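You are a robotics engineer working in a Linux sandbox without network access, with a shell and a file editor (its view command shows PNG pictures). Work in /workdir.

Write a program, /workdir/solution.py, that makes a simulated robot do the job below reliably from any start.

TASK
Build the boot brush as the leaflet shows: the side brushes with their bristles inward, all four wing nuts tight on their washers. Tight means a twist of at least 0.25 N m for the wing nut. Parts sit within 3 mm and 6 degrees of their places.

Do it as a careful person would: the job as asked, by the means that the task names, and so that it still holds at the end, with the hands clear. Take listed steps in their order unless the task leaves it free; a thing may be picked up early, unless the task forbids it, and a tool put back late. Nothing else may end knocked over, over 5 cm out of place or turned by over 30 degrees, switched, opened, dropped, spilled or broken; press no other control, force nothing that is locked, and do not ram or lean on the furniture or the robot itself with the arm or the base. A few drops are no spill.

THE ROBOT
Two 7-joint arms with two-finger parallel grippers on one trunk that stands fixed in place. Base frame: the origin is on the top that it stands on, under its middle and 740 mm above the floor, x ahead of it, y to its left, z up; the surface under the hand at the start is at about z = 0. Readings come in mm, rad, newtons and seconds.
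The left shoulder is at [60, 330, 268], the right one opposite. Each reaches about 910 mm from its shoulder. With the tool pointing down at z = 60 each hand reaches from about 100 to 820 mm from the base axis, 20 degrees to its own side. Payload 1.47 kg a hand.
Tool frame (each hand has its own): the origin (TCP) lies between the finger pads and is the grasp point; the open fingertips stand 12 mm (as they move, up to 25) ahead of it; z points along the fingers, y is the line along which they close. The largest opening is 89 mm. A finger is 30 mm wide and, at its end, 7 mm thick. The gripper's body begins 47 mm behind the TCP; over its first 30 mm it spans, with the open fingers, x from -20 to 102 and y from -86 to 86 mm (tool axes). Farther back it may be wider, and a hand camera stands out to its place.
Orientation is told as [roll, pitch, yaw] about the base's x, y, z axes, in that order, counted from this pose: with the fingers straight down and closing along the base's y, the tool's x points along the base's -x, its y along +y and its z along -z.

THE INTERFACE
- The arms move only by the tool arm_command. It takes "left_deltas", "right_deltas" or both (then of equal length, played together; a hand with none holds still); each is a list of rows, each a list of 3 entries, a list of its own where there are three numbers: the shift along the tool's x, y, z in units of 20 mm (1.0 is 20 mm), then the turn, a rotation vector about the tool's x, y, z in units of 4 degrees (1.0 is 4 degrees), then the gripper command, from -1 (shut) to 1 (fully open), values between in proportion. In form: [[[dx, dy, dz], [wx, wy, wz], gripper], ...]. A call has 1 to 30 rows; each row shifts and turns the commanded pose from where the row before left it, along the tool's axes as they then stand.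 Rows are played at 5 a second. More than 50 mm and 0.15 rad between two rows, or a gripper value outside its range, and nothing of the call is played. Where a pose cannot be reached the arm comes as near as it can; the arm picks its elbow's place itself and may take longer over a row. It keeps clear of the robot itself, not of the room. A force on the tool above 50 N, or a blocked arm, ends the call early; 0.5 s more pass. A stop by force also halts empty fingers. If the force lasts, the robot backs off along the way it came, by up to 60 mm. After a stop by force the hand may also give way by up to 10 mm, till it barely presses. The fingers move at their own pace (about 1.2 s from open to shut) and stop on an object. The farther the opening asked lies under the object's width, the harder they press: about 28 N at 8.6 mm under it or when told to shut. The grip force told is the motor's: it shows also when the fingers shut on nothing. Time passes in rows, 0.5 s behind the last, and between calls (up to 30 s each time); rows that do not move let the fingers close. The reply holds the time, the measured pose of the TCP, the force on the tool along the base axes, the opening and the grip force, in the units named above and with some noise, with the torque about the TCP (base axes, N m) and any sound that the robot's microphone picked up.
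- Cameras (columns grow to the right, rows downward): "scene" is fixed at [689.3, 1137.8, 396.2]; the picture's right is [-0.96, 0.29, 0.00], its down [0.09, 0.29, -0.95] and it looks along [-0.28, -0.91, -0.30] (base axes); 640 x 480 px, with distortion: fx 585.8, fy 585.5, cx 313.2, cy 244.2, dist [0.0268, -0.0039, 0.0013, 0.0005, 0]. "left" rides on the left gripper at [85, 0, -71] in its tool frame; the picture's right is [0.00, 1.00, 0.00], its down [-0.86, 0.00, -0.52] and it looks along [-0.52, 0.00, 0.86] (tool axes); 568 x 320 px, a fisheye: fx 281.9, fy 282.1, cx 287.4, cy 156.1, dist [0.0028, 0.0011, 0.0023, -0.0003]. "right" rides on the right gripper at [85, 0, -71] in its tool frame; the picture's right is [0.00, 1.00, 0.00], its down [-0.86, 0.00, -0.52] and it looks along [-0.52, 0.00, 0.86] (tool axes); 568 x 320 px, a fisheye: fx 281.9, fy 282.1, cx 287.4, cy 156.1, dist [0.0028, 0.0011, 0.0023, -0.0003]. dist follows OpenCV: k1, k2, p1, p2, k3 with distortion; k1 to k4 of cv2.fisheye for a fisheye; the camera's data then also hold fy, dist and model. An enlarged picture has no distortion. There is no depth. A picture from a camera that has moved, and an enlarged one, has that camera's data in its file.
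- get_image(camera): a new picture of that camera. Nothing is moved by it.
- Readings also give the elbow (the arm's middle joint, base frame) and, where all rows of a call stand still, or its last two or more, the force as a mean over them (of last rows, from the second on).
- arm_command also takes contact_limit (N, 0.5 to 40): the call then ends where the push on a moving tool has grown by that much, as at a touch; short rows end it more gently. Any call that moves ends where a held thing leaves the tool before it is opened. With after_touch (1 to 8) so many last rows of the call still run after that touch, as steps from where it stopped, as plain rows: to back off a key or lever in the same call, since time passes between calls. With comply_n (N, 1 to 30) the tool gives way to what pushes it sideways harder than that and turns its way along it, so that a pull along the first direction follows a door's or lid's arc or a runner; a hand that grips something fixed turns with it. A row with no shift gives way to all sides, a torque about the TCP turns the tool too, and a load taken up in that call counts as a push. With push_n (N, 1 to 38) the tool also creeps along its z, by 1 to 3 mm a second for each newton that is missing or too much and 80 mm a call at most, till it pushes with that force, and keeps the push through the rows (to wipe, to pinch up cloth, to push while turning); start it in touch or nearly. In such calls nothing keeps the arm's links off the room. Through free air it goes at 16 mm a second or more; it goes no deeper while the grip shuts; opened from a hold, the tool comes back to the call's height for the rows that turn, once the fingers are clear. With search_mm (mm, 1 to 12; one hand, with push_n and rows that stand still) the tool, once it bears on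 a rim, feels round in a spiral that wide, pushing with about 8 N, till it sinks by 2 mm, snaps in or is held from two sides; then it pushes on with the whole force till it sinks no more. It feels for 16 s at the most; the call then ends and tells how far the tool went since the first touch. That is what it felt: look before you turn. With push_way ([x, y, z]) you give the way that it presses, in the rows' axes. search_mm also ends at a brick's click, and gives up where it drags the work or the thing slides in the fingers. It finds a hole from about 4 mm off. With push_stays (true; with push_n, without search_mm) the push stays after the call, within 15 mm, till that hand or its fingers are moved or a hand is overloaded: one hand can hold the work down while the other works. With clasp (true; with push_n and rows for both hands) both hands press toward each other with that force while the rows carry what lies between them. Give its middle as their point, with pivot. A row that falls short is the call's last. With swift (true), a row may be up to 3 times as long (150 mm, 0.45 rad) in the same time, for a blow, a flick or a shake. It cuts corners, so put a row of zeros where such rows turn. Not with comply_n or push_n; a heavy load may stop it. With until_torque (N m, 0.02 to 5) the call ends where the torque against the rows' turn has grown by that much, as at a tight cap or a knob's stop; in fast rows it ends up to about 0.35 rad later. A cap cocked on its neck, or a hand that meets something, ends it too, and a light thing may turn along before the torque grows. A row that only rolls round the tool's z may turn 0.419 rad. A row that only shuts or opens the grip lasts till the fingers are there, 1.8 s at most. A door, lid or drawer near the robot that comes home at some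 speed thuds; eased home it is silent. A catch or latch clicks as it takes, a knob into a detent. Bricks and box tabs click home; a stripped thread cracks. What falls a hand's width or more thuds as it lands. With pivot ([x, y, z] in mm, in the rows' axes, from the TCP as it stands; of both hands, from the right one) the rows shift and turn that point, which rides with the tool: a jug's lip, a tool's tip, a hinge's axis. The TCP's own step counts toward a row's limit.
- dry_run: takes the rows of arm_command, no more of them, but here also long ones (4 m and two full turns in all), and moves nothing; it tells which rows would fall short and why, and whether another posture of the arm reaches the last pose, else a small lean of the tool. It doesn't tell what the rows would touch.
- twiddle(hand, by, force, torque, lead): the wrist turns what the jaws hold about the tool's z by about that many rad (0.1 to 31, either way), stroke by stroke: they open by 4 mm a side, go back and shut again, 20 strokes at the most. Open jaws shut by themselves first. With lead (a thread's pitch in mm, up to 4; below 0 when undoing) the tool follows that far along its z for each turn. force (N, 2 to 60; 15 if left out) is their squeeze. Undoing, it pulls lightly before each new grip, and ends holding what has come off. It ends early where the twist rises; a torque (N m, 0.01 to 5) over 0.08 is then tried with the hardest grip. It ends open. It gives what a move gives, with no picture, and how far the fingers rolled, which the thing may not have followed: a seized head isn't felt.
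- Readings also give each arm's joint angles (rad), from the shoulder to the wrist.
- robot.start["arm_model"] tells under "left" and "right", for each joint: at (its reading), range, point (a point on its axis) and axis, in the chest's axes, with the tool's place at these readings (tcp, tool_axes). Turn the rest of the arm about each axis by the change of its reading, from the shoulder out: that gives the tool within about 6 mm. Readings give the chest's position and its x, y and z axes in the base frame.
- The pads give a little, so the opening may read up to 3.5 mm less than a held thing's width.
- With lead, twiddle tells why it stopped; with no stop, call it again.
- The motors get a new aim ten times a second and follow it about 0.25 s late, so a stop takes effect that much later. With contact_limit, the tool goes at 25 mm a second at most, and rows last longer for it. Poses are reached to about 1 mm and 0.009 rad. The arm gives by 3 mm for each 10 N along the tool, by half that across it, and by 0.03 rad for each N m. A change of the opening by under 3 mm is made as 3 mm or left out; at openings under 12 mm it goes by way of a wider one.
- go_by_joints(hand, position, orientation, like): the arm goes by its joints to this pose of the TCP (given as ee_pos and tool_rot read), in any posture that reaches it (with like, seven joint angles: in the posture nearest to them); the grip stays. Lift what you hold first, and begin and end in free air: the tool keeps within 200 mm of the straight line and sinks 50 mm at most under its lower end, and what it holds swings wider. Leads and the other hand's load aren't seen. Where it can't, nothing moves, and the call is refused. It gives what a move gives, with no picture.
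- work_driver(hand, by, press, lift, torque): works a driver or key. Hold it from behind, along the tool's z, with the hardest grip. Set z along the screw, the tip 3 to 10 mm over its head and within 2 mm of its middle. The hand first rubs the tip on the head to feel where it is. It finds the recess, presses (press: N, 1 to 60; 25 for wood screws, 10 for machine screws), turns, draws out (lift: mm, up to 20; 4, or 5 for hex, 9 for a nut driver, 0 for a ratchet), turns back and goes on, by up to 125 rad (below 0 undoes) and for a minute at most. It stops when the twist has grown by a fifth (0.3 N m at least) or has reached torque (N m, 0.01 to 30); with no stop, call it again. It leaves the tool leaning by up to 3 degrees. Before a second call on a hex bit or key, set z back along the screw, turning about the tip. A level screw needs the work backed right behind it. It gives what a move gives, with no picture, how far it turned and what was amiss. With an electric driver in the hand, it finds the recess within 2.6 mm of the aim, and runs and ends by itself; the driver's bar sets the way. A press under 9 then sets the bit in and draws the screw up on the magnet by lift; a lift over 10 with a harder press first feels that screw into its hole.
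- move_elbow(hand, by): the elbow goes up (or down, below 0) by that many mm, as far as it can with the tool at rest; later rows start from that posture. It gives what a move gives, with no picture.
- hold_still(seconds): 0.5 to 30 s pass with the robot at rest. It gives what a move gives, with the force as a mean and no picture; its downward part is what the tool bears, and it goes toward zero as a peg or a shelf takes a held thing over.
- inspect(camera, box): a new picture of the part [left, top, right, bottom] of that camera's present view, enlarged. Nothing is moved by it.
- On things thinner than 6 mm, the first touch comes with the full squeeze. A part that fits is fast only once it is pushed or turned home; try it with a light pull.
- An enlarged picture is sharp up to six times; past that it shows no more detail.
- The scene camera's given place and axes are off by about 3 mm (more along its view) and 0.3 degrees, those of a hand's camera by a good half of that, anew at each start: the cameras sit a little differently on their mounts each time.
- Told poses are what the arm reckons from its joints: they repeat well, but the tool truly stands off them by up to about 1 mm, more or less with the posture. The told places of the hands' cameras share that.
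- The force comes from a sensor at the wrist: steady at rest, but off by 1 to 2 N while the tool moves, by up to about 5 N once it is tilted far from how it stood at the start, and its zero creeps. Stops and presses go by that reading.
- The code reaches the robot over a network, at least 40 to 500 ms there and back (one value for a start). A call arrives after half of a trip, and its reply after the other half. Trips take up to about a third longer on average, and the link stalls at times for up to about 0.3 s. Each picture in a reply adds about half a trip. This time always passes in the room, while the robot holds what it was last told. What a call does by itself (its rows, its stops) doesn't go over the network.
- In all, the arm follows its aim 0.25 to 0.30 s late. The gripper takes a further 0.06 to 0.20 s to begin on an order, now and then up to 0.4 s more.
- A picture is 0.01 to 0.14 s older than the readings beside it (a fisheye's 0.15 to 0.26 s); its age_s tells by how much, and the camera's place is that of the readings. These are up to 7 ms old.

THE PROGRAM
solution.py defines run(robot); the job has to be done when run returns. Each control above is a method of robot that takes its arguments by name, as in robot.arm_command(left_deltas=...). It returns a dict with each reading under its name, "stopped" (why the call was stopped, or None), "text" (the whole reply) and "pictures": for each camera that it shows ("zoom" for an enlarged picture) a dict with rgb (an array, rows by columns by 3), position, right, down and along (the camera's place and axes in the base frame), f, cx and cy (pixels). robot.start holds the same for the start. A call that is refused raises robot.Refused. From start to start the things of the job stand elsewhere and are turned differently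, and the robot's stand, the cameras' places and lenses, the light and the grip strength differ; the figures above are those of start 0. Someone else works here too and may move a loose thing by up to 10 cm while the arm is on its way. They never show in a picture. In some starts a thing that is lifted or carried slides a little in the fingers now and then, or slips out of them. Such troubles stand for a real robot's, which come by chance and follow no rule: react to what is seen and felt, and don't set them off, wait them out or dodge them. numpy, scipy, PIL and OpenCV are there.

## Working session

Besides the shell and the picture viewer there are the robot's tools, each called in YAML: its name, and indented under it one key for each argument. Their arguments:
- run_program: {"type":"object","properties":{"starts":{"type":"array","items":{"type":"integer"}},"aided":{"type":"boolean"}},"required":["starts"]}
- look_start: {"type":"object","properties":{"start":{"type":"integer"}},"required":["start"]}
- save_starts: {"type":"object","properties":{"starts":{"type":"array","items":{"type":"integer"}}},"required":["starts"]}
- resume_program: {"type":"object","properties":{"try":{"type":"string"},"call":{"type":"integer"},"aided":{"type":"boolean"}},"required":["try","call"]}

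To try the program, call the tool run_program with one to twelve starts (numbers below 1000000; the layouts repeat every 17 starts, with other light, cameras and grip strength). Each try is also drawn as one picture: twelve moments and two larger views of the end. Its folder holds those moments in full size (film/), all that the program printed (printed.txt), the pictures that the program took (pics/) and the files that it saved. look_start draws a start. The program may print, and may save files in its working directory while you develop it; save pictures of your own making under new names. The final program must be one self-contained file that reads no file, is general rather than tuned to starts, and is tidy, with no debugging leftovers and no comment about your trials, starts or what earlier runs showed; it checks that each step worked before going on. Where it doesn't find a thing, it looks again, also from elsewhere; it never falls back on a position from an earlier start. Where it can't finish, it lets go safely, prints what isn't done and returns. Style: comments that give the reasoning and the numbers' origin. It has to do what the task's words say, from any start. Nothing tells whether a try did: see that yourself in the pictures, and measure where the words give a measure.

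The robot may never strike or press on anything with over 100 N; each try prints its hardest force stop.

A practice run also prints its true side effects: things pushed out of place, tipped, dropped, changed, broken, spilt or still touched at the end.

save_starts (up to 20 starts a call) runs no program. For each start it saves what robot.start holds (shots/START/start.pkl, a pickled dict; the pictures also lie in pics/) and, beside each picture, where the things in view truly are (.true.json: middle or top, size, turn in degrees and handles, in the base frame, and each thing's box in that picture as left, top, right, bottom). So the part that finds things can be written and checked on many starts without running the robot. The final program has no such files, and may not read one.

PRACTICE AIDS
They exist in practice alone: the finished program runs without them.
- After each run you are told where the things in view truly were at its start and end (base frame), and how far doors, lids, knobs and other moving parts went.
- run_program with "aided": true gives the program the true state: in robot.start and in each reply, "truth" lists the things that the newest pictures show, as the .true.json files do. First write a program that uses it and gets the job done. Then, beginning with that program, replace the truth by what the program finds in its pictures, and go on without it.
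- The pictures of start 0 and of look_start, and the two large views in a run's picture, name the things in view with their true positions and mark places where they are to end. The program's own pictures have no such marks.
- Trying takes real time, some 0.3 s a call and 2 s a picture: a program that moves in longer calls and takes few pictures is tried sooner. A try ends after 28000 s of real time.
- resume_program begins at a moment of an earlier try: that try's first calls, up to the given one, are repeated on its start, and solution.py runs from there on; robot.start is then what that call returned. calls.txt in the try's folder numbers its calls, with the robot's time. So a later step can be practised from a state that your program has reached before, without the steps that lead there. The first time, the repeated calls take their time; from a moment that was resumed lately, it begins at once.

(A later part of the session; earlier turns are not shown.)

```bash
cd /workdir && cat dev/src/p3_finding.py
```

```text
# --------------------------------------------------------------------------
# Finding things
# --------------------------------------------------------------------------

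PARTS = (SIDE, SOLE, SCRAPER, SPACER, NUT, WASHER)       # large ones first, as their pieces may look like small ones
LEAN = 0.55             # the leaflet leans back by 0.6 mm per mm of height; a little less is counted on
SHOWS = {"grey": ("grey",), "steel": ("grey",), "wood": ("wood", "bristle"), "bristle": ("wood", "bristle"),
         "green": ("green",), "brass": ("brass",)}


def grown(mask, pixels):
    return cv2.dilate(mask.astype(np.uint8), cv2.getStructuringElement(cv2.MORPH_ELLIPSE, (2 * pixels + 1,) * 2)) > 0


def in_sight(thing, view, others):
    """The share of the thing's corners that the view could show."""
    corners = carry(thing.pose, thing.kind.solids[0].corners)
    return float((view.inside(view.project(corners)) & ~view.hidden(corners, others, 0)).mean())


def look_alike(thing, view, others):
    """How much of the thing's silhouette has its colours, and how much table lies around it."""
    known = grown(view.covered([view.hand, *others]), 1)
    whole = view.covered([thing])
    colours = {name for solid in thing.kind.solids for name in SHOWS[solid.colour]}
    own = sum(view.classes[name] for name in colours)[whole & ~known]
    around = view.classes["table"][grown(whole, 7) & ~grown(whole, 3) & ~known]
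    return (float(own.mean()) if own.size else 0.0), (float(around.mean()) if around.size else 1.0)


def on_table(guess, view, others, reach):
    """Fits a thing that stands on the table near the guess; None if the view does not bear it out."""
    slack = reach / 2
    turn = np.degrees(slack / guess.kind.radius) if guess.kind.symmetry else 0
    thing, share = fit(guess, view, others, (slack, slack, 0, 0, 0, turn), reach)
    own, around = look_alike(thing, view, others)
    thing.score = share * own * around
    enough = in_sight(thing, view, []) > (0.55 if thing.kind.radius > 50 else 0.9)
    if thing.kind.pitch:                                  # seen aslant, a standing part can look much like a fallen one
        thing.score -= 0.04
        enough = enough and thing.score > 0.58
    return thing if enough and share > 0.85 and own > 0.45 and own + around > 1.4 else None


def on_seat(part, view, others):
    """Fits a part that should be at its place on the base; None if the view does not bear it out.

    A nut may be turned any way, and be anywhere on its thread.
    """
    if part.kind is NUT:
        starts = [part.pose @ upright(0, 0, z, yaw) for z in (0, 6) for yaw in range(0, 180, 20)]
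        spread, above = (0.7, 0.7, 2, 0, 0, 6), 11
    else:
        starts, spread, above = [part.pose], (1, 1, 1.5, 0.5, 0.5, 0.5), 4.5
    fits = [fit(Thing(part.kind, start), view, others, spread, 4) for start in starts]
    seen, share = max(fits, key=lambda found: found[1] * look_alike(found[0], view, [])[0])
    shift = seen.pose[:3, 3] - part.pose[:3, 3]
    placed = np.linalg.norm(shift[:2]) < 3 and -3.5 < shift[2] < above
    return seen if placed and share > 0.75 and look_alike(seen, view, [])[0] > 0.4 else None


def blobs(view, mask, z, least):
    """The patches of a mask, laid on the plane at height z: middle, yaw of the long side, length, width."""
    count, labels = cv2.connectedComponents(mask.astype(np.uint8))
    for label in np.flatnonzero(np.bincount(labels.ravel())[1:] > 20) + 1:
        points = view.onto(np.argwhere(labels == label)[:, ::-1], z)[:, :2]
        middle, (a, b), angle = cv2.minAreaRect(points.astype(np.float32))
        if max(a, b) >= least:
            yield np.array(middle), angle + (0 if a > b else 90), max(a, b), min(a, b)


def guesses(view, kind, free):
    """Rough poses for things of this kind, from the patches of its colour among the free pixels."""
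    def patches(name, z, least, closing=0, opening=1):
        mask = (view.classes[name] > 0.4) & free
        mask = ~grown(~grown(mask, closing), closing + opening)
        return blobs(view, grown(mask, opening), z, least)

    if kind is SOLE:
        return [upright(*at, 0, yaw) for at, yaw, length, _ in patches("bristle", 32, 60, 4, 3) if length < 125]
    if kind is SIDE:
        return [upright(*at, 0, yaw + flip) @ upright(0, -27) for at, yaw, _, _ in patches("bristle", 28, 115, 4, 3)
                for flip in (0, 180)]
    if kind is SCRAPER:                                  # its blade's top may widen the patch to either side
        return [upright(*at, 0, yaw) @ upright(0, side * max(width - 26, 0) / 2)
                for at, yaw, length, width in patches("grey", 5, 100, 2, 2) if length < 175 and width < 75 for side in (-1, 1)]
    if kind is NUT:
        return [upright(*at, 0, yaw + turn) for at, yaw, length, _ in patches("brass", 11, 20, 1, 0) if length < 55
                for turn in (0, -25, 25)]
    if kind is SPACER:                                   # a long patch may be two of them
        return [upright(*at, 0, yaw) @ upright(share * length, 0) for at, yaw, length, _ in patches("green", 18, 15)
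                for share in ((0, -0.25, 0.25) if length > 45 else (0,))]
    return [upright(*at) for at, _, length, width in patches("grey", 5, 18, 1, 1) if length < 45 and width > 16]


def stands_free(thing, others):
    """Whether the thing has its place to itself, give or take a touch."""
    skin = carry(thing.pose, thing.kind.skin[::3])
    return all((other.gap(skin) < 1).mean() < 0.15 for other in others)


def fallen_guesses(view, kind, free):
    """For each patch of a small part's colour, the few ways of lying there that cover it best."""
    shown = view.classes[SHOWS[kind.solids[0].colour][0]]
    for at, along, length, _ in blobs(view, grown(~grown((shown < 0.4) | ~free, 1), 1), 10, 18):
        shifts = (0,) if length < 50 else (-length / 2 + 18, length / 2 - 18) if length < 100 else ()      # it may touch another
        for fallen, shift in itertools.product(FALLEN[kind], shifts):
            things = [Thing(fallen, upright(*at, 0, along) @ upright(shift, 0, 0, yaw)) for yaw in range(0, fallen.symmetry, 20)]
            yield from sorted(things, key=lambda thing: (0.4 - shown[view.covered([thing])]).sum())[:2]


def find(view, known, also_fallen):
    """The parts that are on the table in the view and not yet known."""
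    found = []
    for kind in PARTS:
        others = [*known, *found]
        free = ~grown(view.covered([view.hand, *others]), 2)
        reach = {SIDE: 16, SOLE: 14, SCRAPER: 12}.get(kind, 6)
        rough = [Thing(kind, guess) for guess in guesses(view, kind, free)]
        if also_fallen and kind in FALLEN:
            rough += fallen_guesses(view, kind, free)
        fits = [on_table(thing, view, others, reach) for thing in rough]
        for thing in sorted(filter(None, fits), key=lambda thing: -thing.score):
            if stands_free(thing, [*known, *found]):
                found.append(thing)
    return found


def find_base(view, built, facing):
    """The base with the built parts on it, turned by less than a quarter turn from facing; None if not in view.

    It is first sought as the place where the table shows all round its silhouette and nowhere inside.
    """
    bare = view.classes["table"][::4, ::4] * ~view.covered([view.hand])[::4, ::4]
    middle = view.onto(view.size / 2, PLATE_TOP)[0]
    matches = []
    for yaw in facing + np.arange(-90, 90, 4):
        where = upright(*middle[:2], 0, yaw)
        inside = view.covered([Thing(BASE, where), *(part.on(where) for part in built)])[::4, ::4]
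        around = grown(inside, 3) & ~inside
        match = cv2.filter2D(bare.astype(float), -1, around / around.sum() - inside / inside.sum(), borderType=cv2.BORDER_CONSTANT)
        row, column = np.unravel_index(match.argmax(), match.shape)
        matches.append((match.max(), *view.onto((4 * column, 4 * row), PLATE_TOP)[0, :2], yaw))
    match, x, y, yaw = max(matches)
    base, share = fit(Thing(BASE, upright(x, y, 0, yaw)), view, [], (8, 8, 0, 0, 0, 3), 16, built)
    return base if match > 0.45 and share > 0.75 and in_sight(base, view, []) > 0.55 else None


class Bench:
    """What is known of the table: the base, the parts on it, the loose parts and what stands around."""

    def __init__(self):
        self.base = None
        self.built = []                                   # things with poses in the base's frame
        self.loose = []
        self.room = np.zeros((0, 3))                      # points on the leaflet and whatever else is large
        self.spots = np.zeros((0, 3))                     # points with bare table around them
        self.upset = False                                # whether a part may have fallen over

    def assembly(self):
        return [self.base, *(part.on(self.base.pose) for part in self.built)]

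    def things(self, but=None):
        return self.assembly() + [thing for thing in self.loose if thing is not but]

    def of_kind(self, kind):
        return [thing for thing in self.loose if thing.kind is kind]

    def fallen(self, kind):
        return [thing for thing in self.loose if thing.kind in FALLEN.get(kind, ())]

    def still_there(self, thing, view):
        return look_alike(thing, view, self.things(but=thing))[0] > 0.35

    def note(self, view):
        """Takes in a picture.  What it shows well is found anew, as it may have been moved."""
        sight = {thing: in_sight(thing, view, self.assembly()) for thing in self.loose}
        doubted = [thing for thing in self.loose
                   if sight[thing] > 0.9 or (sight[thing] > 0.45 and not self.still_there(thing, view))]
        self.loose = [thing for thing in self.loose if thing not in doubted]
        self.loose += find(view, self.things(), self.upset)
        self.loose += [thing for thing in doubted if stands_free(thing, self.things()) and self.still_there(thing, view)]

    def map_room(self, views):
        """Puts a leaning wall round every large area where the views show neither table nor parts."""
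        steps = np.arange(-700.0, 700.0, 5.0)
        cells = np.dstack([*np.meshgrid(steps, steps), np.zeros((len(steps),) * 2)]) + self.base.pose[:3, 3]
        seen, bare = np.zeros((2, *cells.shape[:2]), bool)
        for view in views:
            pixels = view.project(cells)
            known = grown(view.covered([view.hand, *self.things()]), 4)
            shown = view.inside(pixels) & (sample(np.uint8(known), pixels) == 0)
            seen |= shown
            bare |= shown & (sample(view.classes["table"], pixels) > 0.5)
        taken = grown(~grown(bare | ~seen, 3), 3)
        self.spots = cells[::8, ::8][~grown(taken | ~seen, 10)[::8, ::8]]
        taken = ~grown(~taken, 1)                         # shadows make an area seem a cell larger
        count, areas = cv2.connectedComponents(np.uint8(taken))
        for area in range(1, count):
            foot = cells[(areas == area) & grown(~taken, 1)]
            distance = np.linalg.norm(foot - self.base.pose[:3, 3], axis=1, keepdims=True)
            away = (foot - self.base.pose[:3, 3]) / distance
            back = away[distance[:, 0] < distance.min() + 15].mean(0)             # square to its nearest side
            slope = LEAN * np.where(away @ back[:, None] > 0.5, back, away) + (0, 0, 1)
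            self.room = np.vstack([self.room, *(foot + z * slope for z in range(0, 340, 8))])      # the leaflet is 330 high

    def obstacles(self, near, but=None, within=200):
        """Points on everything that the hand could touch when it works near a place."""
        points = np.vstack([self.room, *(carry(thing.pose, thing.kind.skin) for thing in self.things(but))])
        return points[np.linalg.norm(points[:, :2] - near[:2], axis=1) < within]


def clearance(tool, opening, obstacles):
    """How far the hand stays from the points.  What lies below the fingertips does not count."""
    hand = Thing(hand_shape(round(opening)), tool)
    above = obstacles[obstacles[:, 2] > carry(tool, hand.kind.corners)[:, 2].min() - 1]
    return hand.gap(above).min() if len(above) else np.inf
```

```bash
cd /workdir && cat dev/src/p4_arm.py dev/src/p5_plan.py
```

```text
# --------------------------------------------------------------------------
# The arms
# --------------------------------------------------------------------------

TRAVEL_Z = 245.0        # of the TCP: the bottom of a carried side brush clears the studs by 75 mm
GUARD_Z = 190.0         # below this the hand or its load could meet a stud, so it feels its way down
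LANE = 360.0            # this far from its shoulder the hand can turn freely, clear of the robot and the leaflet
LANE_ENDS = 60.0        # to either side of straight ahead; beyond, the robot's own post and other arm are near
FOLDED = 240.0          # this far from its shoulder an idle hand waits
ROW_SHIFT, ROW_TURN = 40.0, 7.5                          # per row, a little under what a row may do
WRIST = 247.0, 76.0     # the wrist lies this far behind the TCP, and beside the tool's axis
FULL_STRETCH = 635.0    # shoulder to wrist; the elbow is straight at 649
LEAST_RADIUS = 175.0    # nearer than this to the shoulder, the top of the hand meets the folded arm
LOWEST_WRIST = 175.0    # its housing then passes over the studs
EASY_JOINTS = (0, 0, 0, 1.8, 0, 1.3, 0)                  # rad: elbow up, the hand straight ahead and pointing down
LIGHT_PUSH = 4.0        # twice as much tilts a washer in the fingers
WRIST_STOP = 25.0       # the last joint ends where the camera faces the shoulder; keep this far from there


def steps_to(start, goal, stride=ROW_SHIFT, twist=ROW_TURN):
    """The poses of a straight move, one per row."""
    distance, angle = apart(start, goal)
    count = int(max(1, np.ceil(distance / stride), np.ceil(angle / twist)))
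    turn = rotation_of(inverse(start) @ goal)
    path = []
    for share in np.arange(1, count + 1) / count:
        step = start @ pose(turn=turn * share)
        step[:3, 3] = start[:3, 3] + (goal[:3, 3] - start[:3, 3]) * share
        path.append(step)
    return path


def is_steep(tool):
    """Whether the hand is tilted by more than 35 degrees."""
    return -tool[2, 2] < np.cos(np.radians(35))


def raised(tool, by):
    return upright(0, 0, by) @ tool


def at_height(tool, z):
    return raised(tool, z - tool[2, 3])


class Arm:
    """One arm.  Rows are steps from the commanded pose, so that pose is kept here as the aim."""

    def __init__(self, robot, side):
        self.robot, self.side = robot, side
        self.shoulder = np.add(robot.start["arm_model"][side]["point"][0], robot.start["chest position"])
        self.read(robot.start)
        self.aim, self.asked = self.tool, self.opening
        self.lane = LANE
        self.table = None                                 # the table's colour in this hand's camera
        self.mount = np.zeros(6)                          # how the camera sits off its told place

    def read(self, reply):
        def reading(name):
            return np.array(reply[f"{self.side}_{name}"], float)

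        self.tool = pose(reading("ee_pos"), Rotation.from_euler("xyz", reading("tool_rot")).as_rotvec(degrees=True))
        self.tool = self.tool @ DOWN
        self.opening, self.force, self.torque = float(reading("opening")), reading("wrist_force"), reading("torque")
        self.joints = reading("joint angles")

    # -- what the arm can do

    def bearing(self, position):
        return np.degrees(np.arctan2(*(np.asarray(position)[1::-1] - self.shoulder[1::-1])))

    def wind(self, tool):
        """How far the wrist is wound from its stop, 0 to 360."""
        return (heading(tool) - self.bearing(tool[:3, 3])) % 360

    def radius(self, position):
        return np.linalg.norm(position[:2] - self.shoulder[:2])

    def wrist(self, tool):
        """Where the wrist is: it lies on the side of the tool that faces the shoulder."""
        side = carry(inverse(tool), self.shoulder)[:2]
        return carry(tool, (*side * WRIST[1] / np.linalg.norm(side), -WRIST[0]))

    def stretch(self, tool):
        return np.linalg.norm(self.wrist(tool) - self.shoulder)

    def spread(self, tool):
        """The level distance from the shoulder to the top of the hand."""
        return self.radius(carry(tool, (0, 0, -WRIST[0])))

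    def suits(self, tool):
        """Whether the pose is within the arm's easy range.  Fingers in line with the forearm would flip the wrist."""
        if is_steep(tool) and self.radius(tool[:3, 3] + tool[:3, 2]) - self.radius(tool[:3, 3]) > 0.3:
            return False
        return (WRIST_STOP <= self.wind(tool) <= 360 - WRIST_STOP and self.spread(tool) > LEAST_RADIUS
                and self.stretch(tool) < FULL_STRETCH and self.wrist(tool)[2] > LOWEST_WRIST)

    def at_radius(self, tool, radius):
        """The pose, moved level toward the shoulder or away from it."""
        outward = tool[:2, 3] - self.shoulder[:2]
        return upright(*outward * (radius / np.linalg.norm(outward) - 1)) @ tool

    def drawn_in(self, tool):
        """The pose, moved toward the shoulder until it is in reach."""
        while self.stretch(tool) >= FULL_STRETCH and self.radius(tool[:3, 3]) > self.lane:
            tool = self.at_radius(tool, self.radius(tool[:3, 3]) - 4)
        return tool

    def in_lane(self, bearing, z, wind, lean=(0, 0, 0)):
        """The hand's pose in the lane round the shoulder; lean is its rotation from pointing straight down."""
        position = carry(upright(*self.shoulder[:2], z, bearing), (self.lane, 0, 0))
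        return pose(position, (0, 0, bearing + wind)) @ pose(turn=lean) @ DOWN

    def onto_lane(self, tool):
        """The nearest pose in the lane, with the wrist wound the same and without a steep tilt."""
        tool = hand_pose(tool[:3, 3], heading(tool)) if is_steep(tool) else tool
        bearing, shoulder = self.bearing(tool[:3, 3]), upright(*self.shoulder[:2])
        excess = bearing - np.clip(bearing, -LANE_ENDS, LANE_ENDS)
        return shoulder @ upright(0, 0, 0, -excess) @ inverse(shoulder) @ self.at_radius(tool, self.lane)

    def swing(self, start, goal):
        """The poses of a move along the lane, in which the wrist turns the way round that avoids its stop."""
        first, last = (np.array([self.bearing(end[:3, 3]), end[2, 3], self.wind(end),
                                 *rotation_of(upright(0, 0, 0, -heading(end)) @ end @ DOWN)]) for end in (start, goal))
        change = last - first
        change[0] = wrapped(change[0])
        distance = np.hypot(np.radians(change[0]) * self.lane, change[1])
        angle = np.hypot(change[0] + change[2], np.linalg.norm(change[3:]))
        count = int(max(1, np.ceil(distance / ROW_SHIFT), np.ceil(angle / ROW_TURN)))
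        return [self.in_lane(*step[:3], step[3:]) for step in np.linspace(first, first + change, count + 1)[1:]]

    def route(self, start, goal):
        """Up to the travel height, into the lane, along it, out of it, and down."""
        leave, arrive = (self.drawn_in(at_height(end, max(TRAVEL_Z, end[2, 3]))) for end in (start, goal))
        joined, left = self.onto_lane(leave), self.onto_lane(arrive)
        return (steps_to(start, leave) + steps_to(leave, joined) + self.swing(joined, left)
                + steps_to(left, arrive) + steps_to(arrive, goal))

    def rows(self, path):
        moves = [inverse(a) @ b for a, b in zip([self.aim, *path], path)]
        grip = float(np.clip(2 * self.asked / FULL_OPENING - 1, -1, 1))
        return [[(move[:3, 3] / 20).tolist(), (rotation_of(move) / 4).tolist(), grip] for move in moves]

    def can_follow(self, path):
        """Asks the robot, which also knows its own body, whether it could follow the path."""
        picks = np.unique(np.linspace(0, len(path) - 1, 30).round().astype(int))
        reply = self.robot.dry_run(**{f"{self.side}_deltas": self.rows([path[i] for i in picks])})
        return "fall short" not in reply["text"]

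    # -- moving

    def play(self, path, **options):
        """Plays the poses as rows; returns why the robot stopped early, or None."""
        for first in range(0, len(path), 30):
            part = path[first:first + 30]
            reply = self.robot.arm_command(**{f"{self.side}_deltas": self.rows(part)}, **options)
            self.read(reply)
            self.aim = part[-1]
            distance, angle = apart(self.aim, self.tool)
            if reply["stopped"]:
                self.aim = self.tool                      # the robot goes on from where it came to
                return reply["stopped"]
            if distance > 10 or angle > 5 or ("out of reach" in reply["text"] and distance > 2.5):
                self.aim = self.tool
                raise Setback(f"the {self.side} arm fell short of its aim")
        return None

    def follow(self, path, **options):
        """A move through free air, with a row at rest to let the arm arrive."""
        stopped = self.play(path + path[-1:], **options)
        if stopped:
            raise Setback(f"the arm {stopped}")

    def go(self, goal):
        path = self.route(self.aim, goal)
        last_high = max(index for index, step in enumerate(path) if step[2, 3] > GUARD_Z)
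        self.follow(path[:last_high + 1])
        if last_high + 1 < len(path):
            self.follow(steps_to(self.aim, goal, 10), contact_limit=5)

    def fold_away(self):
        """Draws the hand in before its shoulder, camera to the outside.  It feels its way, as a wall may be near."""
        self.lane = FOLDED
        self.follow(self.route(self.aim, self.in_lane(0, 400, 270 if self.side == "left" else 90)), contact_limit=10)

    def untwist(self):
        """The arm picks its own posture.  If that has drifted far, it is brought back to elbow up and wrist unflipped."""
        if np.abs(self.joints - EASY_JOINTS)[[0, 2, 4]].max() < 1.9:
            return
        home, high = self.in_lane(0, 400, 180), at_height(self.onto_lane(self.aim), 400)
        for path in (self.route(self.aim, home), self.route(self.aim, high), steps_to(self.aim, at_height(self.aim, 400))):
            if self.can_follow(path):
                self.follow(path)
                break
        try:
            reply = self.robot.go_by_joints(hand=self.side, position=home[:3, 3].tolist(), like=list(EASY_JOINTS),
                                            orientation=Rotation.from_matrix((home @ DOWN)[:3, :3]).as_euler("xyz").tolist())
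        except self.robot.Refused:
            return
        self.read(reply)
        self.aim = self.tool if reply["stopped"] else home

    def shift(self, goal, stride=ROW_SHIFT):
        self.follow(steps_to(self.aim, goal, stride))

    def rise(self, z=TRAVEL_Z):
        if self.aim[2, 3] < z - 1:
            self.shift(self.drawn_in(at_height(self.aim, z)))

    def settle(self, goal):
        """Goes to a pose nearby and trims the aim by what the readings still lack.

        The joints stick by about half a mm, so a full correction would only hunt to and fro.
        """
        self.shift(goal)
        for _ in range(2):
            lack = inverse(self.tool) @ goal
            if np.linalg.norm(lack[:3, 3]) < 0.6 and np.linalg.norm(rotation_of(lack)) < 0.25:
                break
            self.shift(self.aim @ pose(0.7 * lack[:3, 3], 0.7 * rotation_of(lack)))

    def sink(self, depth, limit, stride=5.0):
        """Goes straight down until something resists with that force; tells whether something did."""
        goal = raised(self.aim, -depth)
        return self.play(steps_to(self.aim, goal, stride) + [goal], contact_limit=limit) is not None

    def reach_down(self, goal, gap):
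        """Lowers the open fingers round a part.  The aim is trimmed that far above the goal, before they pass its top."""
        touched = self.sink(self.aim[2, 3] - goal[2, 3] - gap, 4)
        if not touched:
            self.settle(raised(goal, gap))
            touched = self.sink(gap, 4)
        if touched and self.tool[2, 3] > goal[2, 3] + 1.5:
            raise Setback("the fingers met something on their way down")
        if touched:                                       # the table
            self.shift(raised(self.aim, 0.7))

    def hold(self, goal):
        """A small step and a rest, after which the force and torque read are steady means."""
        return self.play([goal] * 3)

    def ease(self, depth, unloaded):
        """Creeps down under a light push and gives way to what pushes sideways; tells whether it got that deep.

        So the bevels of pin and hole lead a part in from 2 mm off, without tilting it in the fingers.
        unloaded: the force and torque that were read with the part hanging free.
        """
        goal, heights = self.tool[2, 3] - depth, []
        while self.tool[2, 3] > goal:
            force, torque = self.force - unloaded[0], self.torque - unloaded[1]
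            heights.append(self.tool[2, 3])
            if len(heights) > 6 and heights[-7] - heights[-1] < 0.4 or len(heights) > 40:
                return False
            # The arm gives by 0.3 mm per N along the tool, 0.15 across it and 1.7 degrees per N m.
            shift = np.clip((0.25 * force[0], 0.25 * force[1], 0.3 * (force[2] - LIGHT_PUSH)), -1.2, 1.2)
            here = upright(*self.aim[:3, 3])
            self.hold(here @ upright(*shift, np.clip(1.7 * torque[2], -0.4, 0.4)) @ inverse(here) @ self.aim)
        return True

    def grip(self, opening):
        self.asked = float(np.clip(opening, 0, FULL_OPENING))
        return self.play([self.aim])

    def rest(self, seconds=0.6):
        """Stands still, after which the force and torque are steady means."""
        self.read(self.robot.hold_still(seconds=seconds))

    # -- looking

    def hand(self):
        return Thing(hand_shape(int(np.clip(round(self.opening), 0, 89))), self.tool)

    def viewpoint(self, target, distance, wind, tilt):
        """The hand's pose from which the camera looks at the target from that far."""
        tool = hand_pose(target, 0)
        for _ in range(4):
            tool = hand_pose((0, 0, 0), self.bearing(tool[:3, 3]) + wind, tilt)
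            tool[:3, 3] = target - carry(tool @ CAMERA, (0, 0, distance))
        return tool

    def look(self):
        """A picture of the largest square in view that the gripper's body stays out of."""
        picture = self.robot.inspect(camera=self.side, box=[135, 0, 439, 304])["pictures"]["zoom"]
        if self.table is None:
            self.table = table_colour(picture["rgb"])
        return View(picture, self.hand(), self.table, self.mount)


# --------------------------------------------------------------------------
# Choosing a grasp
# --------------------------------------------------------------------------

SPACER_AT, SIDE_AT, WASHER_AT, NUT_AT = 22.0, 58.0, 108.0, 116.0      # the stack on a stud: heights of the undersides

# The leaflet's steps, each with the seats of its parts in the base's frame.
STEPS = ((SOLE, [upright(s * SOLE_AT, 0, PLATE_TOP, 90) for s in (-1, 1)]),
         (SCRAPER, [upright(s * SCRAPER_AT, 0, PLATE_TOP, 90) for s in (-1, 1)]),
         (SPACER, [upright(x, y, SPACER_AT) for x, y in STUDS]),
         (SIDE, [upright(0, -STUD_ACROSS, SIDE_AT), upright(0, STUD_ACROSS, SIDE_AT, 180)]),
         (WASHER, [upright(x, y, WASHER_AT) for x, y in STUDS]),
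         (NUT, [upright(x, y, NUT_AT) for x, y in STUDS]))

PICK_ROOM, RELEASE_ROOM = 12.0, 6.0                      # the opening over the part's width
LOOK_ABOVE = 100.0      # this far above its grasp, the camera has a part and its neighbours in view
HOVER = 45.0            # a held part this far above the pins or studs leaves them in view
PALM = 46.0             # behind the TCP

# A fallen part is taken with the hand at one of these two tilts and set down at the other, by its pitch.
# That leaves it well inside the angle from which it rights itself.  Beyond -39 the camera meets the table.
SWINGS = {90: (-39, 39), 123: (-39, 55)}

Grasp = namedtuple("Grasp", "tool width tilt cost")      # the tool's pose in the part's frame
Stop = namedtuple("Stop", "grasp target turn tool worth")           # where the hand takes or leaves a part


def grasp_across(width, lowest, tilt=0, along=0, across=0, cost=0, yaw=0):
    """A grasp that closes along the part's y.

    lowest: the height of the fingertips' lower corner; along: their shift toward the camera's side.
    """
    sin, cos = np.sin(np.radians(tilt)), np.cos(np.radians(tilt))
    position = np.array([-along, across, lowest + 15 * abs(sin)]) + fingertip(width) * np.array([sin, 0, cos])
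    return Grasp(upright(0, 0, 0, yaw) @ hand_pose(position, 0, tilt), width, tilt, cost + abs(tilt) / 8)


@lru_cache(maxsize=None)
def grasps(kind):
    """The ways to hold a part, which their cost ranks.

    A tilt of the hand reaches farther out or nearer to the robot, or lifts the camera over the studs.
    """
    if kind is SOLE:                                     # by its tufts, with the fingertips above the plate's edge
        return [grasp_across(48, 24, tilt, along, cost=abs(along) / 8) for tilt in (0, 15, -15) for along in (0, -15, 15)]
    if kind is SCRAPER:                                  # by its blade
        return [grasp_across(6, lowest, tilt, along, cost=abs(along) / 8 + lowest / 10)
                for lowest in (16, 24) for tilt in (0, 12, 25, -12) for along in (0, -20, 25)]
    if kind is SIDE:                                     # over block and bristles, off the middle so that one end is in view
        return [grasp_across(55, lowest, tilt, 25, across, lowest / 10, yaw)
                for lowest in (15, 25) for tilt in (0, 15, -15) for across, yaw in ((14.5, 0), (-14.5, 180))]
    if kind is SPACER:                                   # by its top, as the stud comes up between the fingers
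        return [grasp_across(20, 24)] + [grasp_across(20, 20, tilt, cost=8) for tilt in (15, -15)]
    if kind.pitch:                                       # the first two lean toward its top; the others can only move it
        return ([grasp_across(kind.width, 0, tilt, 4.5 * np.sign(tilt), yaw=180 * (tilt < 0)) for tilt in SWINGS[kind.pitch]]
                + [grasp_across(np.ptp(kind.corners[:, 0]) if yaw % 180 else kind.width, 0.5, tilt, along, cost=30 + yaw % 180 / 20, yaw=yaw)
                   for yaw in (0, 90, 180, 270) for tilt, along in ((0, 0), (0, 9), (0, -9), (20, 6), (-20, -6))])
    # A nut goes by its hub, with the wings between the fingers.  Tilted pads reach down to so low a part by one corner.
    width = 24 if kind is WASHER else 18
    return [grasp_across(width, 2.5)] + [grasp_across(width, 1.5, tilt, 9 * np.sign(tilt), cost=0.6 * abs(tilt))
                                         for tilt in (15, -15, -25)]


def lookout(tool, grasp):
    """Where the hand looks at a part before it takes it with the tool at this pose."""
    return hand_pose(tool[:3, 3] + (0, 0, LOOK_ABOVE), heading(tool), np.clip(grasp.tilt, -25, 25))


def turns(kind):
    """The turns about z that make no difference to a part on the table."""
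    return np.arange(0, 360, kind.symmetry or 15)


def release_height(kind, grasp, seat):
    """The height of the part's underside when it is let go: a spacer slides the last bit by itself."""
    palm = carry(grasp.tool, [(x, 0, -PALM) for x in (-22, 22)])[:, 2].min()
    return max(seat[2, 3], STUD_TOP + 6 - palm) if kind is SPACER else seat[2, 3]


def worth(arm, tool, room):
    """Ranks a pose of the hand: by its clearance up to 10 mm, then by how easy it is for the arm."""
    stretch = arm.stretch(tool)
    strain = max(stretch - 590, 0) / 20 + max(160 - stretch, 0) / 3
    return min(room, 10) - strain - ((arm.wind(tool) - 180) / 150) ** 4


def picks(bench, arm, kind):
    """Every way in which the hand could take one of the loose parts."""
    for thing in bench.of_kind(kind):
        obstacles = bench.obstacles(thing.middle, thing, 330 if kind.pitch else 200)
        for grasp, turn in itertools.product(grasps(kind), turns(kind)):
            tool = thing.pose @ upright(0, 0, 0, turn) @ grasp.tool
            if arm.suits(tool) and arm.suits(lookout(tool, grasp)):
                room = clearance(tool, grasp.width + PICK_ROOM, obstacles)
                if room > 1:
                    yield Stop(grasp, thing, turn, tool, worth(arm, tool, room) + 5 * thing.score)


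def places(bench, arm, kind, seats):
    """Every way in which the hand could put a part on one of the free seats."""
    for seat in seats:
        where = bench.base.pose @ seat
        obstacles = bench.obstacles(where[:3, 3])
        wound = arm.bearing(where[:3, 3]) + FIRST_WIND - heading(where)
        for grasp in grasps(kind):
            # A nut sits any way round.  An upright hand brings it wound up, and goes straight on to screw it down.
            for turn in turns(kind) if kind is not NUT else turns(WASHER) if grasp.tilt else [wound]:
                tool = at_height(where, release_height(kind, grasp, seat)) @ upright(0, 0, 0, turn) @ grasp.tool
                if arm.suits(tool) and arm.suits(at_height(tool, TRAVEL_Z)):
                    room = clearance(tool, grasp.width + RELEASE_ROOM, obstacles)
                    if room > 0:
                        yield Stop(grasp, seat, turn, tool, worth(arm, tool, room))


def clearings(bench, arm, kind):
    """Ways to set a fallen part down: on the freest spots in easy reach, where the hand can swing it upright."""
    def merit(spot):
        near = bench.obstacles(spot)
        free = np.linalg.norm(near[near[:, 2] < 150, :2] - spot[:2], axis=1).min(initial=150)
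        return free - abs(arm.radius(spot) - LANE - 60) / 2 - 5 * max(abs(arm.bearing(spot)) - LANE_ENDS, 0)

    def fits(tool):
        return arm.suits(tool) and clearance(tool, kind.width + PICK_ROOM, obstacles) > 10

    swinging, moving = grasps(kind)[:2], grasps(kind)[2:]
    for spot in sorted(bench.spots, key=merit)[-8:]:
        obstacles = bench.obstacles(spot, within=330)
        for yaw, (grasp, other) in itertools.product(range(0, 360, 20), (swinging, swinging[::-1])):
            where = upright(*spot, yaw)
            taken, swung = where @ grasp.tool, where @ upright(0, 0, 0, 180) @ other.tool
            if fits(taken) and fits(swung):
                value = min(worth(arm, taken, 10), worth(arm, swung, 10)) + merit(spot) / 50
                yield Stop(grasp, spot, yaw, swung, value)
                yield from (Stop(way, spot, yaw, where @ way.tool, value + worth(arm, where @ way.tool, 0))
                            for way in moving if arm.suits(where @ way.tool))


def best_pair(starts, ends):
    """The best pick and place with the same grasp, or None."""
    pairs = []
    for grasp in {id(pick.grasp): pick.grasp for pick in starts}.values():
        pick, place = (max((stop for stop in stops if stop.grasp is grasp), key=lambda stop: stop.worth, default=None)
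                       for stops in (starts, ends))
        if place:
            pairs.append((pick, place))
    return max(pairs, key=lambda pair: pair[0].worth + pair[1].worth - pair[0].grasp.cost, default=None)
```

```bash
cd /workdir && cat dev/src/p6_nut.py; cat dev/hooks.py dev/x_undo.py
```

```text
# --------------------------------------------------------------------------
# Turning a wing nut down
# --------------------------------------------------------------------------

PITCH = 1.25            # M8
THREAD_AT = 124.0       # a nut slides this far down its stud before the thread takes
FIRST_WIND, LAST_WIND = 325.0, 45.0                      # the wrist's range; screwing on unwinds it
WINGS_CLEAR = 52.0      # the opening at which the fingers pass round the 40 mm wings
HUB_HOLD = 2.5 + fingertip(18)                           # the TCP over a nut's underside, with the pads on its hub
TIGHT = 0.48            # N m, well over the 0.25 asked; the pads are forced open from about 0.8 on


class Screwing:
    """Turns one nut with the wrist, half a turn at a time, after which the wings lie as before.

    The hand holds the nut by its hub, on its stud.
    """

    def __init__(self, arm):
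        self.arm, self.axis, self.z = arm, arm.tool[:2, 3], arm.tool[2, 3]

    def travel_left(self):
        return max(self.z - HUB_HOLD - NUT_AT, 0)

    def room(self):
        """How far the wrist can still turn."""
        return self.arm.wind(self.arm.aim) - LAST_WIND

    def turn(self, angle, per_row, **options):
        """Turns about the stud, clockwise from above if the angle is positive, and follows the thread down."""
        count = int(np.ceil(abs(angle) / per_row))
        drop = min(max(angle, 0) / 360 * PITCH, self.travel_left())
        self.z -= drop
        centre = upright(*self.arm.aim[:2, 3])
        return self.arm.play([centre @ upright(0, 0, -drop * share, -angle * share) @ inverse(centre) @ self.arm.aim
                              for share in np.arange(1, count + 1) / count], **options)

    def stroke(self, angle):
        """One stroke; tells whether the nut has met its washer.  A stop comes 0.3 s late, so the last are slow."""
        stopped = self.turn(angle, 20 if self.travel_left() > 2 else 6, until_torque=0.25)
        self.axis = (self.axis + self.arm.tool[:2, 3]) / 2            # the stud draws the hand toward its true axis
        return stopped or self.arm.torque[2] > 0.15

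    def regrip(self):
        """Lets go, winds back by half a turn and takes the hub again."""
        arm = self.arm
        arm.grip(WINGS_CLEAR)
        if self.turn(-180, 22.5):
            raise Setback("the hand caught on the wing nut")
        lack = np.append(self.axis, self.z) - arm.tool[:3, 3]
        arm.shift(hand_pose(arm.aim[:3, 3] + 0.6 * lack, heading(arm.aim)))
        self.close()

    def close(self):
        self.arm.grip(0)
        if not 15 < self.arm.opening < 26:
            raise Setback("the fingers did not close on the wing nut's hub")

    def tighten(self):
        """Turns on in small steps; tells whether the twist got to TIGHT.

        It grows by 0.02 N m a degree.  Under load single readings scatter by 0.1 N m, so six are averaged.
        """
        twists = [0.0] * 6
        while self.room() > -15:
            self.turn(2 if max(twists) > 0.1 else 4, 2)
            twists.append(self.arm.torque[2])
            self.arm.hold(self.arm.aim)
            twists.append(self.arm.torque[2])
            if np.mean(twists[-6:]) > TIGHT:
                return True
        return False

    def run(self):
        self.close()
        self.arm.play([raised(self.arm.aim, -1.2)])       # the thread takes under the light push that this makes
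        for _ in range(22):                               # the nut seats after a little over six turns
            if self.stroke(max(self.room(), 1)) and self.tighten():
                return
            self.regrip()
        raise Setback("the wing nut does not get tight")




# ---- dev hooks
import pickle as _pk, traceback as _tb, time as _time, sys as _sys
np.set_printoptions(precision=2,suppress=True,linewidth=190)
LOG=[]; TAG=['']; _F=open('trace.txt','w'); _N=[0]; _T=[0.]; _TRUTH=[None]; _JOB=[None]; _J=[None]
def P(*a): print(f'[{_N[0]} {_T[0]:.0f}s]',*a,file=_F,flush=True)
_print=print
def print(*a,**k):
    _print(*a,**k)
    if 'file' not in k: P('PRINT',*a)
class _Rob:
    def __init__(s,r): s._r=r; s.start=r.start; s.Refused=r.Refused
    def __getattr__(s,n):
        f=getattr(s._r,n)
        def g(**k):
            r=f(**k); _N[0]+=1; _T[0]=r.get('time_s',_T[0])
            if 'left_joint angles' in r: _J[0]=np.array(r['left_joint angles'])
            if 'truth' in r: _TRUTH[0]=r['truth']
            extra=[l for l in r['text'].split('\n') if l and not l.startswith(('left_','right_','left joints','right joints','chest','time_s','stopped in'))]
            if n=='arm_command' and (r['stopped'] or extra): P('   stop:',(r['stopped'] or '')[:70],extra)
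            if n=='go_by_joints': P('   JOINTS',_J[0],r['stopped'],extra)
            if n=='dry_run' and 'fall short' in r['text']: P('   dry:',r['text'][:150])
            return r
        return g
def _kn(k): return k.name+(str(sum(FALLEN.values(),[]).index(k)) if k.pitch else '')
_View_init=View.__init__
def _vi(self,picture,hand,table,mount):
    _View_init(self,picture,hand,table,mount); self.n=len(LOG); j=_JOB[0]
    d={k:picture[k] for k in('f','cx','cy')}; d['png']=cv2.imencode('.png',picture['rgb'])[1]
    LOG.append(dict(picture=d,tool=hand.pose,opening=hand.kind.solids[4].corners[:,1].max()*-2,table=table,mount=np.array(mount),tag=_sys._getframe(2).f_code.co_name,call=_N[0],
        things=[(_kn(t.kind),t.pose) for t in j.bench.things()] if j and j.bench.base else [],held=(_kn(j.held.kind),j.held.pose.copy()) if j and j.held else None,truth=_TRUTH[0]))
View.__init__=_vi
def dump(): _pk.dump(LOG,open('log.pkl','wb'))
def _d(a,b): m=inverse(a)@b; return f'{m[:3,3]} {rotation_of(m)}'
_fit=fit
def fit(thing,view,others,spread,reach,riders=()):
    r=_fit(thing,view,others,spread,reach,riders); c=_sys._getframe(1).f_code.co_name
    if c not in('on_table','<listcomp>'): P(f'  fit {c} #{view.n}',thing.kind.name,_d(thing.pose,r[0].pose),f'{r[1]:.2f}',np.round(look_alike(r[0],view,others),2))
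    return r
def _wrap(cls,name,after=None,before=None):
    f=getattr(cls,name)
    def g(s,*a,**k):
        if before: before(s,*a,**k)
        r=f(s,*a,**k)
        if after: after(s,r,*a,**k)
        return r
    setattr(cls,name,g)
def _st(a): return f'at {a.tool[:3,3]} e {_d(a.aim,a.tool)} F {a.force} T {a.torque} op {a.opening}'
_wrap(Job,'__init__',lambda s,r,*a:_JOB.__setitem__(0,s))
def tilt_of(tool): return np.degrees(np.arcsin(tool[2, 0]))
_wrap(Job,'calibrate',lambda s,r:P('mount',s.arm.mount,len(r),'base',s.bench.base.pose[:2,3],round(heading(s.bench.base.pose),1)))
_wrap(Job,'survey',lambda s,r:P('survey',[(t.kind.name[:3],*t.pose[:2,3].round().astype(int).tolist(),round(t.score,2)) for t in s.bench.loose]))
_wrap(Job,'choose',lambda s,r,k,se:P('=====',k.name,'pick',r[0].tool[:3,3].round(),f'wind {s.arm.wind(r[0].tool):.0f} tilt {tilt_of(r[0].tool):.0f} worth {r[0].worth-5*r[0].target.score:.1f} g',r[0].grasp.tool[:3,3],r[0].grasp.cost,k.pitch,'seat',r[1].target[:2,3] if r[1].target.ndim>1 else r[1].target,f'wind {s.arm.wind(r[1].tool):.0f} worth {r[1].worth:.1f}'))
_wrap(Arm,'sink',lambda s,r,*a:P('  sink',np.round(a,1),r,_st(s)))
_wrap(Arm,'hold',lambda s,r,g:P('    hold',_st(s)))
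_wrap(Arm,'ease',lambda s,r,d,u:P('  ease',round(d,1),r),lambda s,d,u:P('  ease from'))
_wrap(Screwing,'regrip',lambda s,r:P('  regrip',_st(s.arm)))
_wrap(Job,'seen_at',lambda s,r,p:P('  seen_at',p.kind.name,r and _d(p.pose,r.pose)))
_wrap(Job,'locate_base',lambda s,r:P('  base',s.bench.base.pose[:2,3],round(heading(s.bench.base.pose),1)))
_wrap(Arm,'grip',lambda s,r,o:o==0 and P('  grip',s.opening,s.force))
_wrap(Arm,'settle',lambda s,r,g:P('  settled',_d(g,s.tool)))
_wrap(Job,'take',lambda s,r,p:P('  taken',s.held.pose[:3,3],_st(s.arm),'J',_J[0]))
_wrap(Screwing,'turn',lambda s,r,a,*b,**k:a>0 and P('  turn',round(a),round(s.arm.wind(s.arm.tool)),_st(s.arm)))
_wrap(Bench,'note',lambda s,r,v:s.upset and P(f'  note #{v.n}',[(_kn(t.kind)[:18],*t.pose[:2,3].round().astype(int).tolist(),round(t.score,2)) for t in s.loose if t.kind.pitch or t.score<.6]))
_run=run
def run(robot):
    t=_time.time()
    try: _run(_Rob(robot))
    except Exception: _print(_tb.format_exc()); P(_tb.format_exc())
    finally: P('END',_time.time()-t,_time.process_time()); dump()
_build=Job.build
def _b(s):
    _build(s); dump()
    a=s.arm; out=[]
    for nut in [p for p in s.bench.built if p.kind is NUT][:2]:
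        a.go(hand_pose(nut.on(s.bench.base.pose).middle+(0,0,90),a.bearing(nut.on(s.bench.base.pose).middle)+200))
        seen=s.seen_at(nut); s.take_on_stud(seen); w=Screwing(a); w.close(); T=[]
        for _ in range(15): w.turn(-3,3); T.append(round(float(a.torque[2]),2))
        P('UNDO',T); out.append(min(T)); s.let_go(WINGS_CLEAR)
    _print('undo torque',out)
Job.build=_b
```

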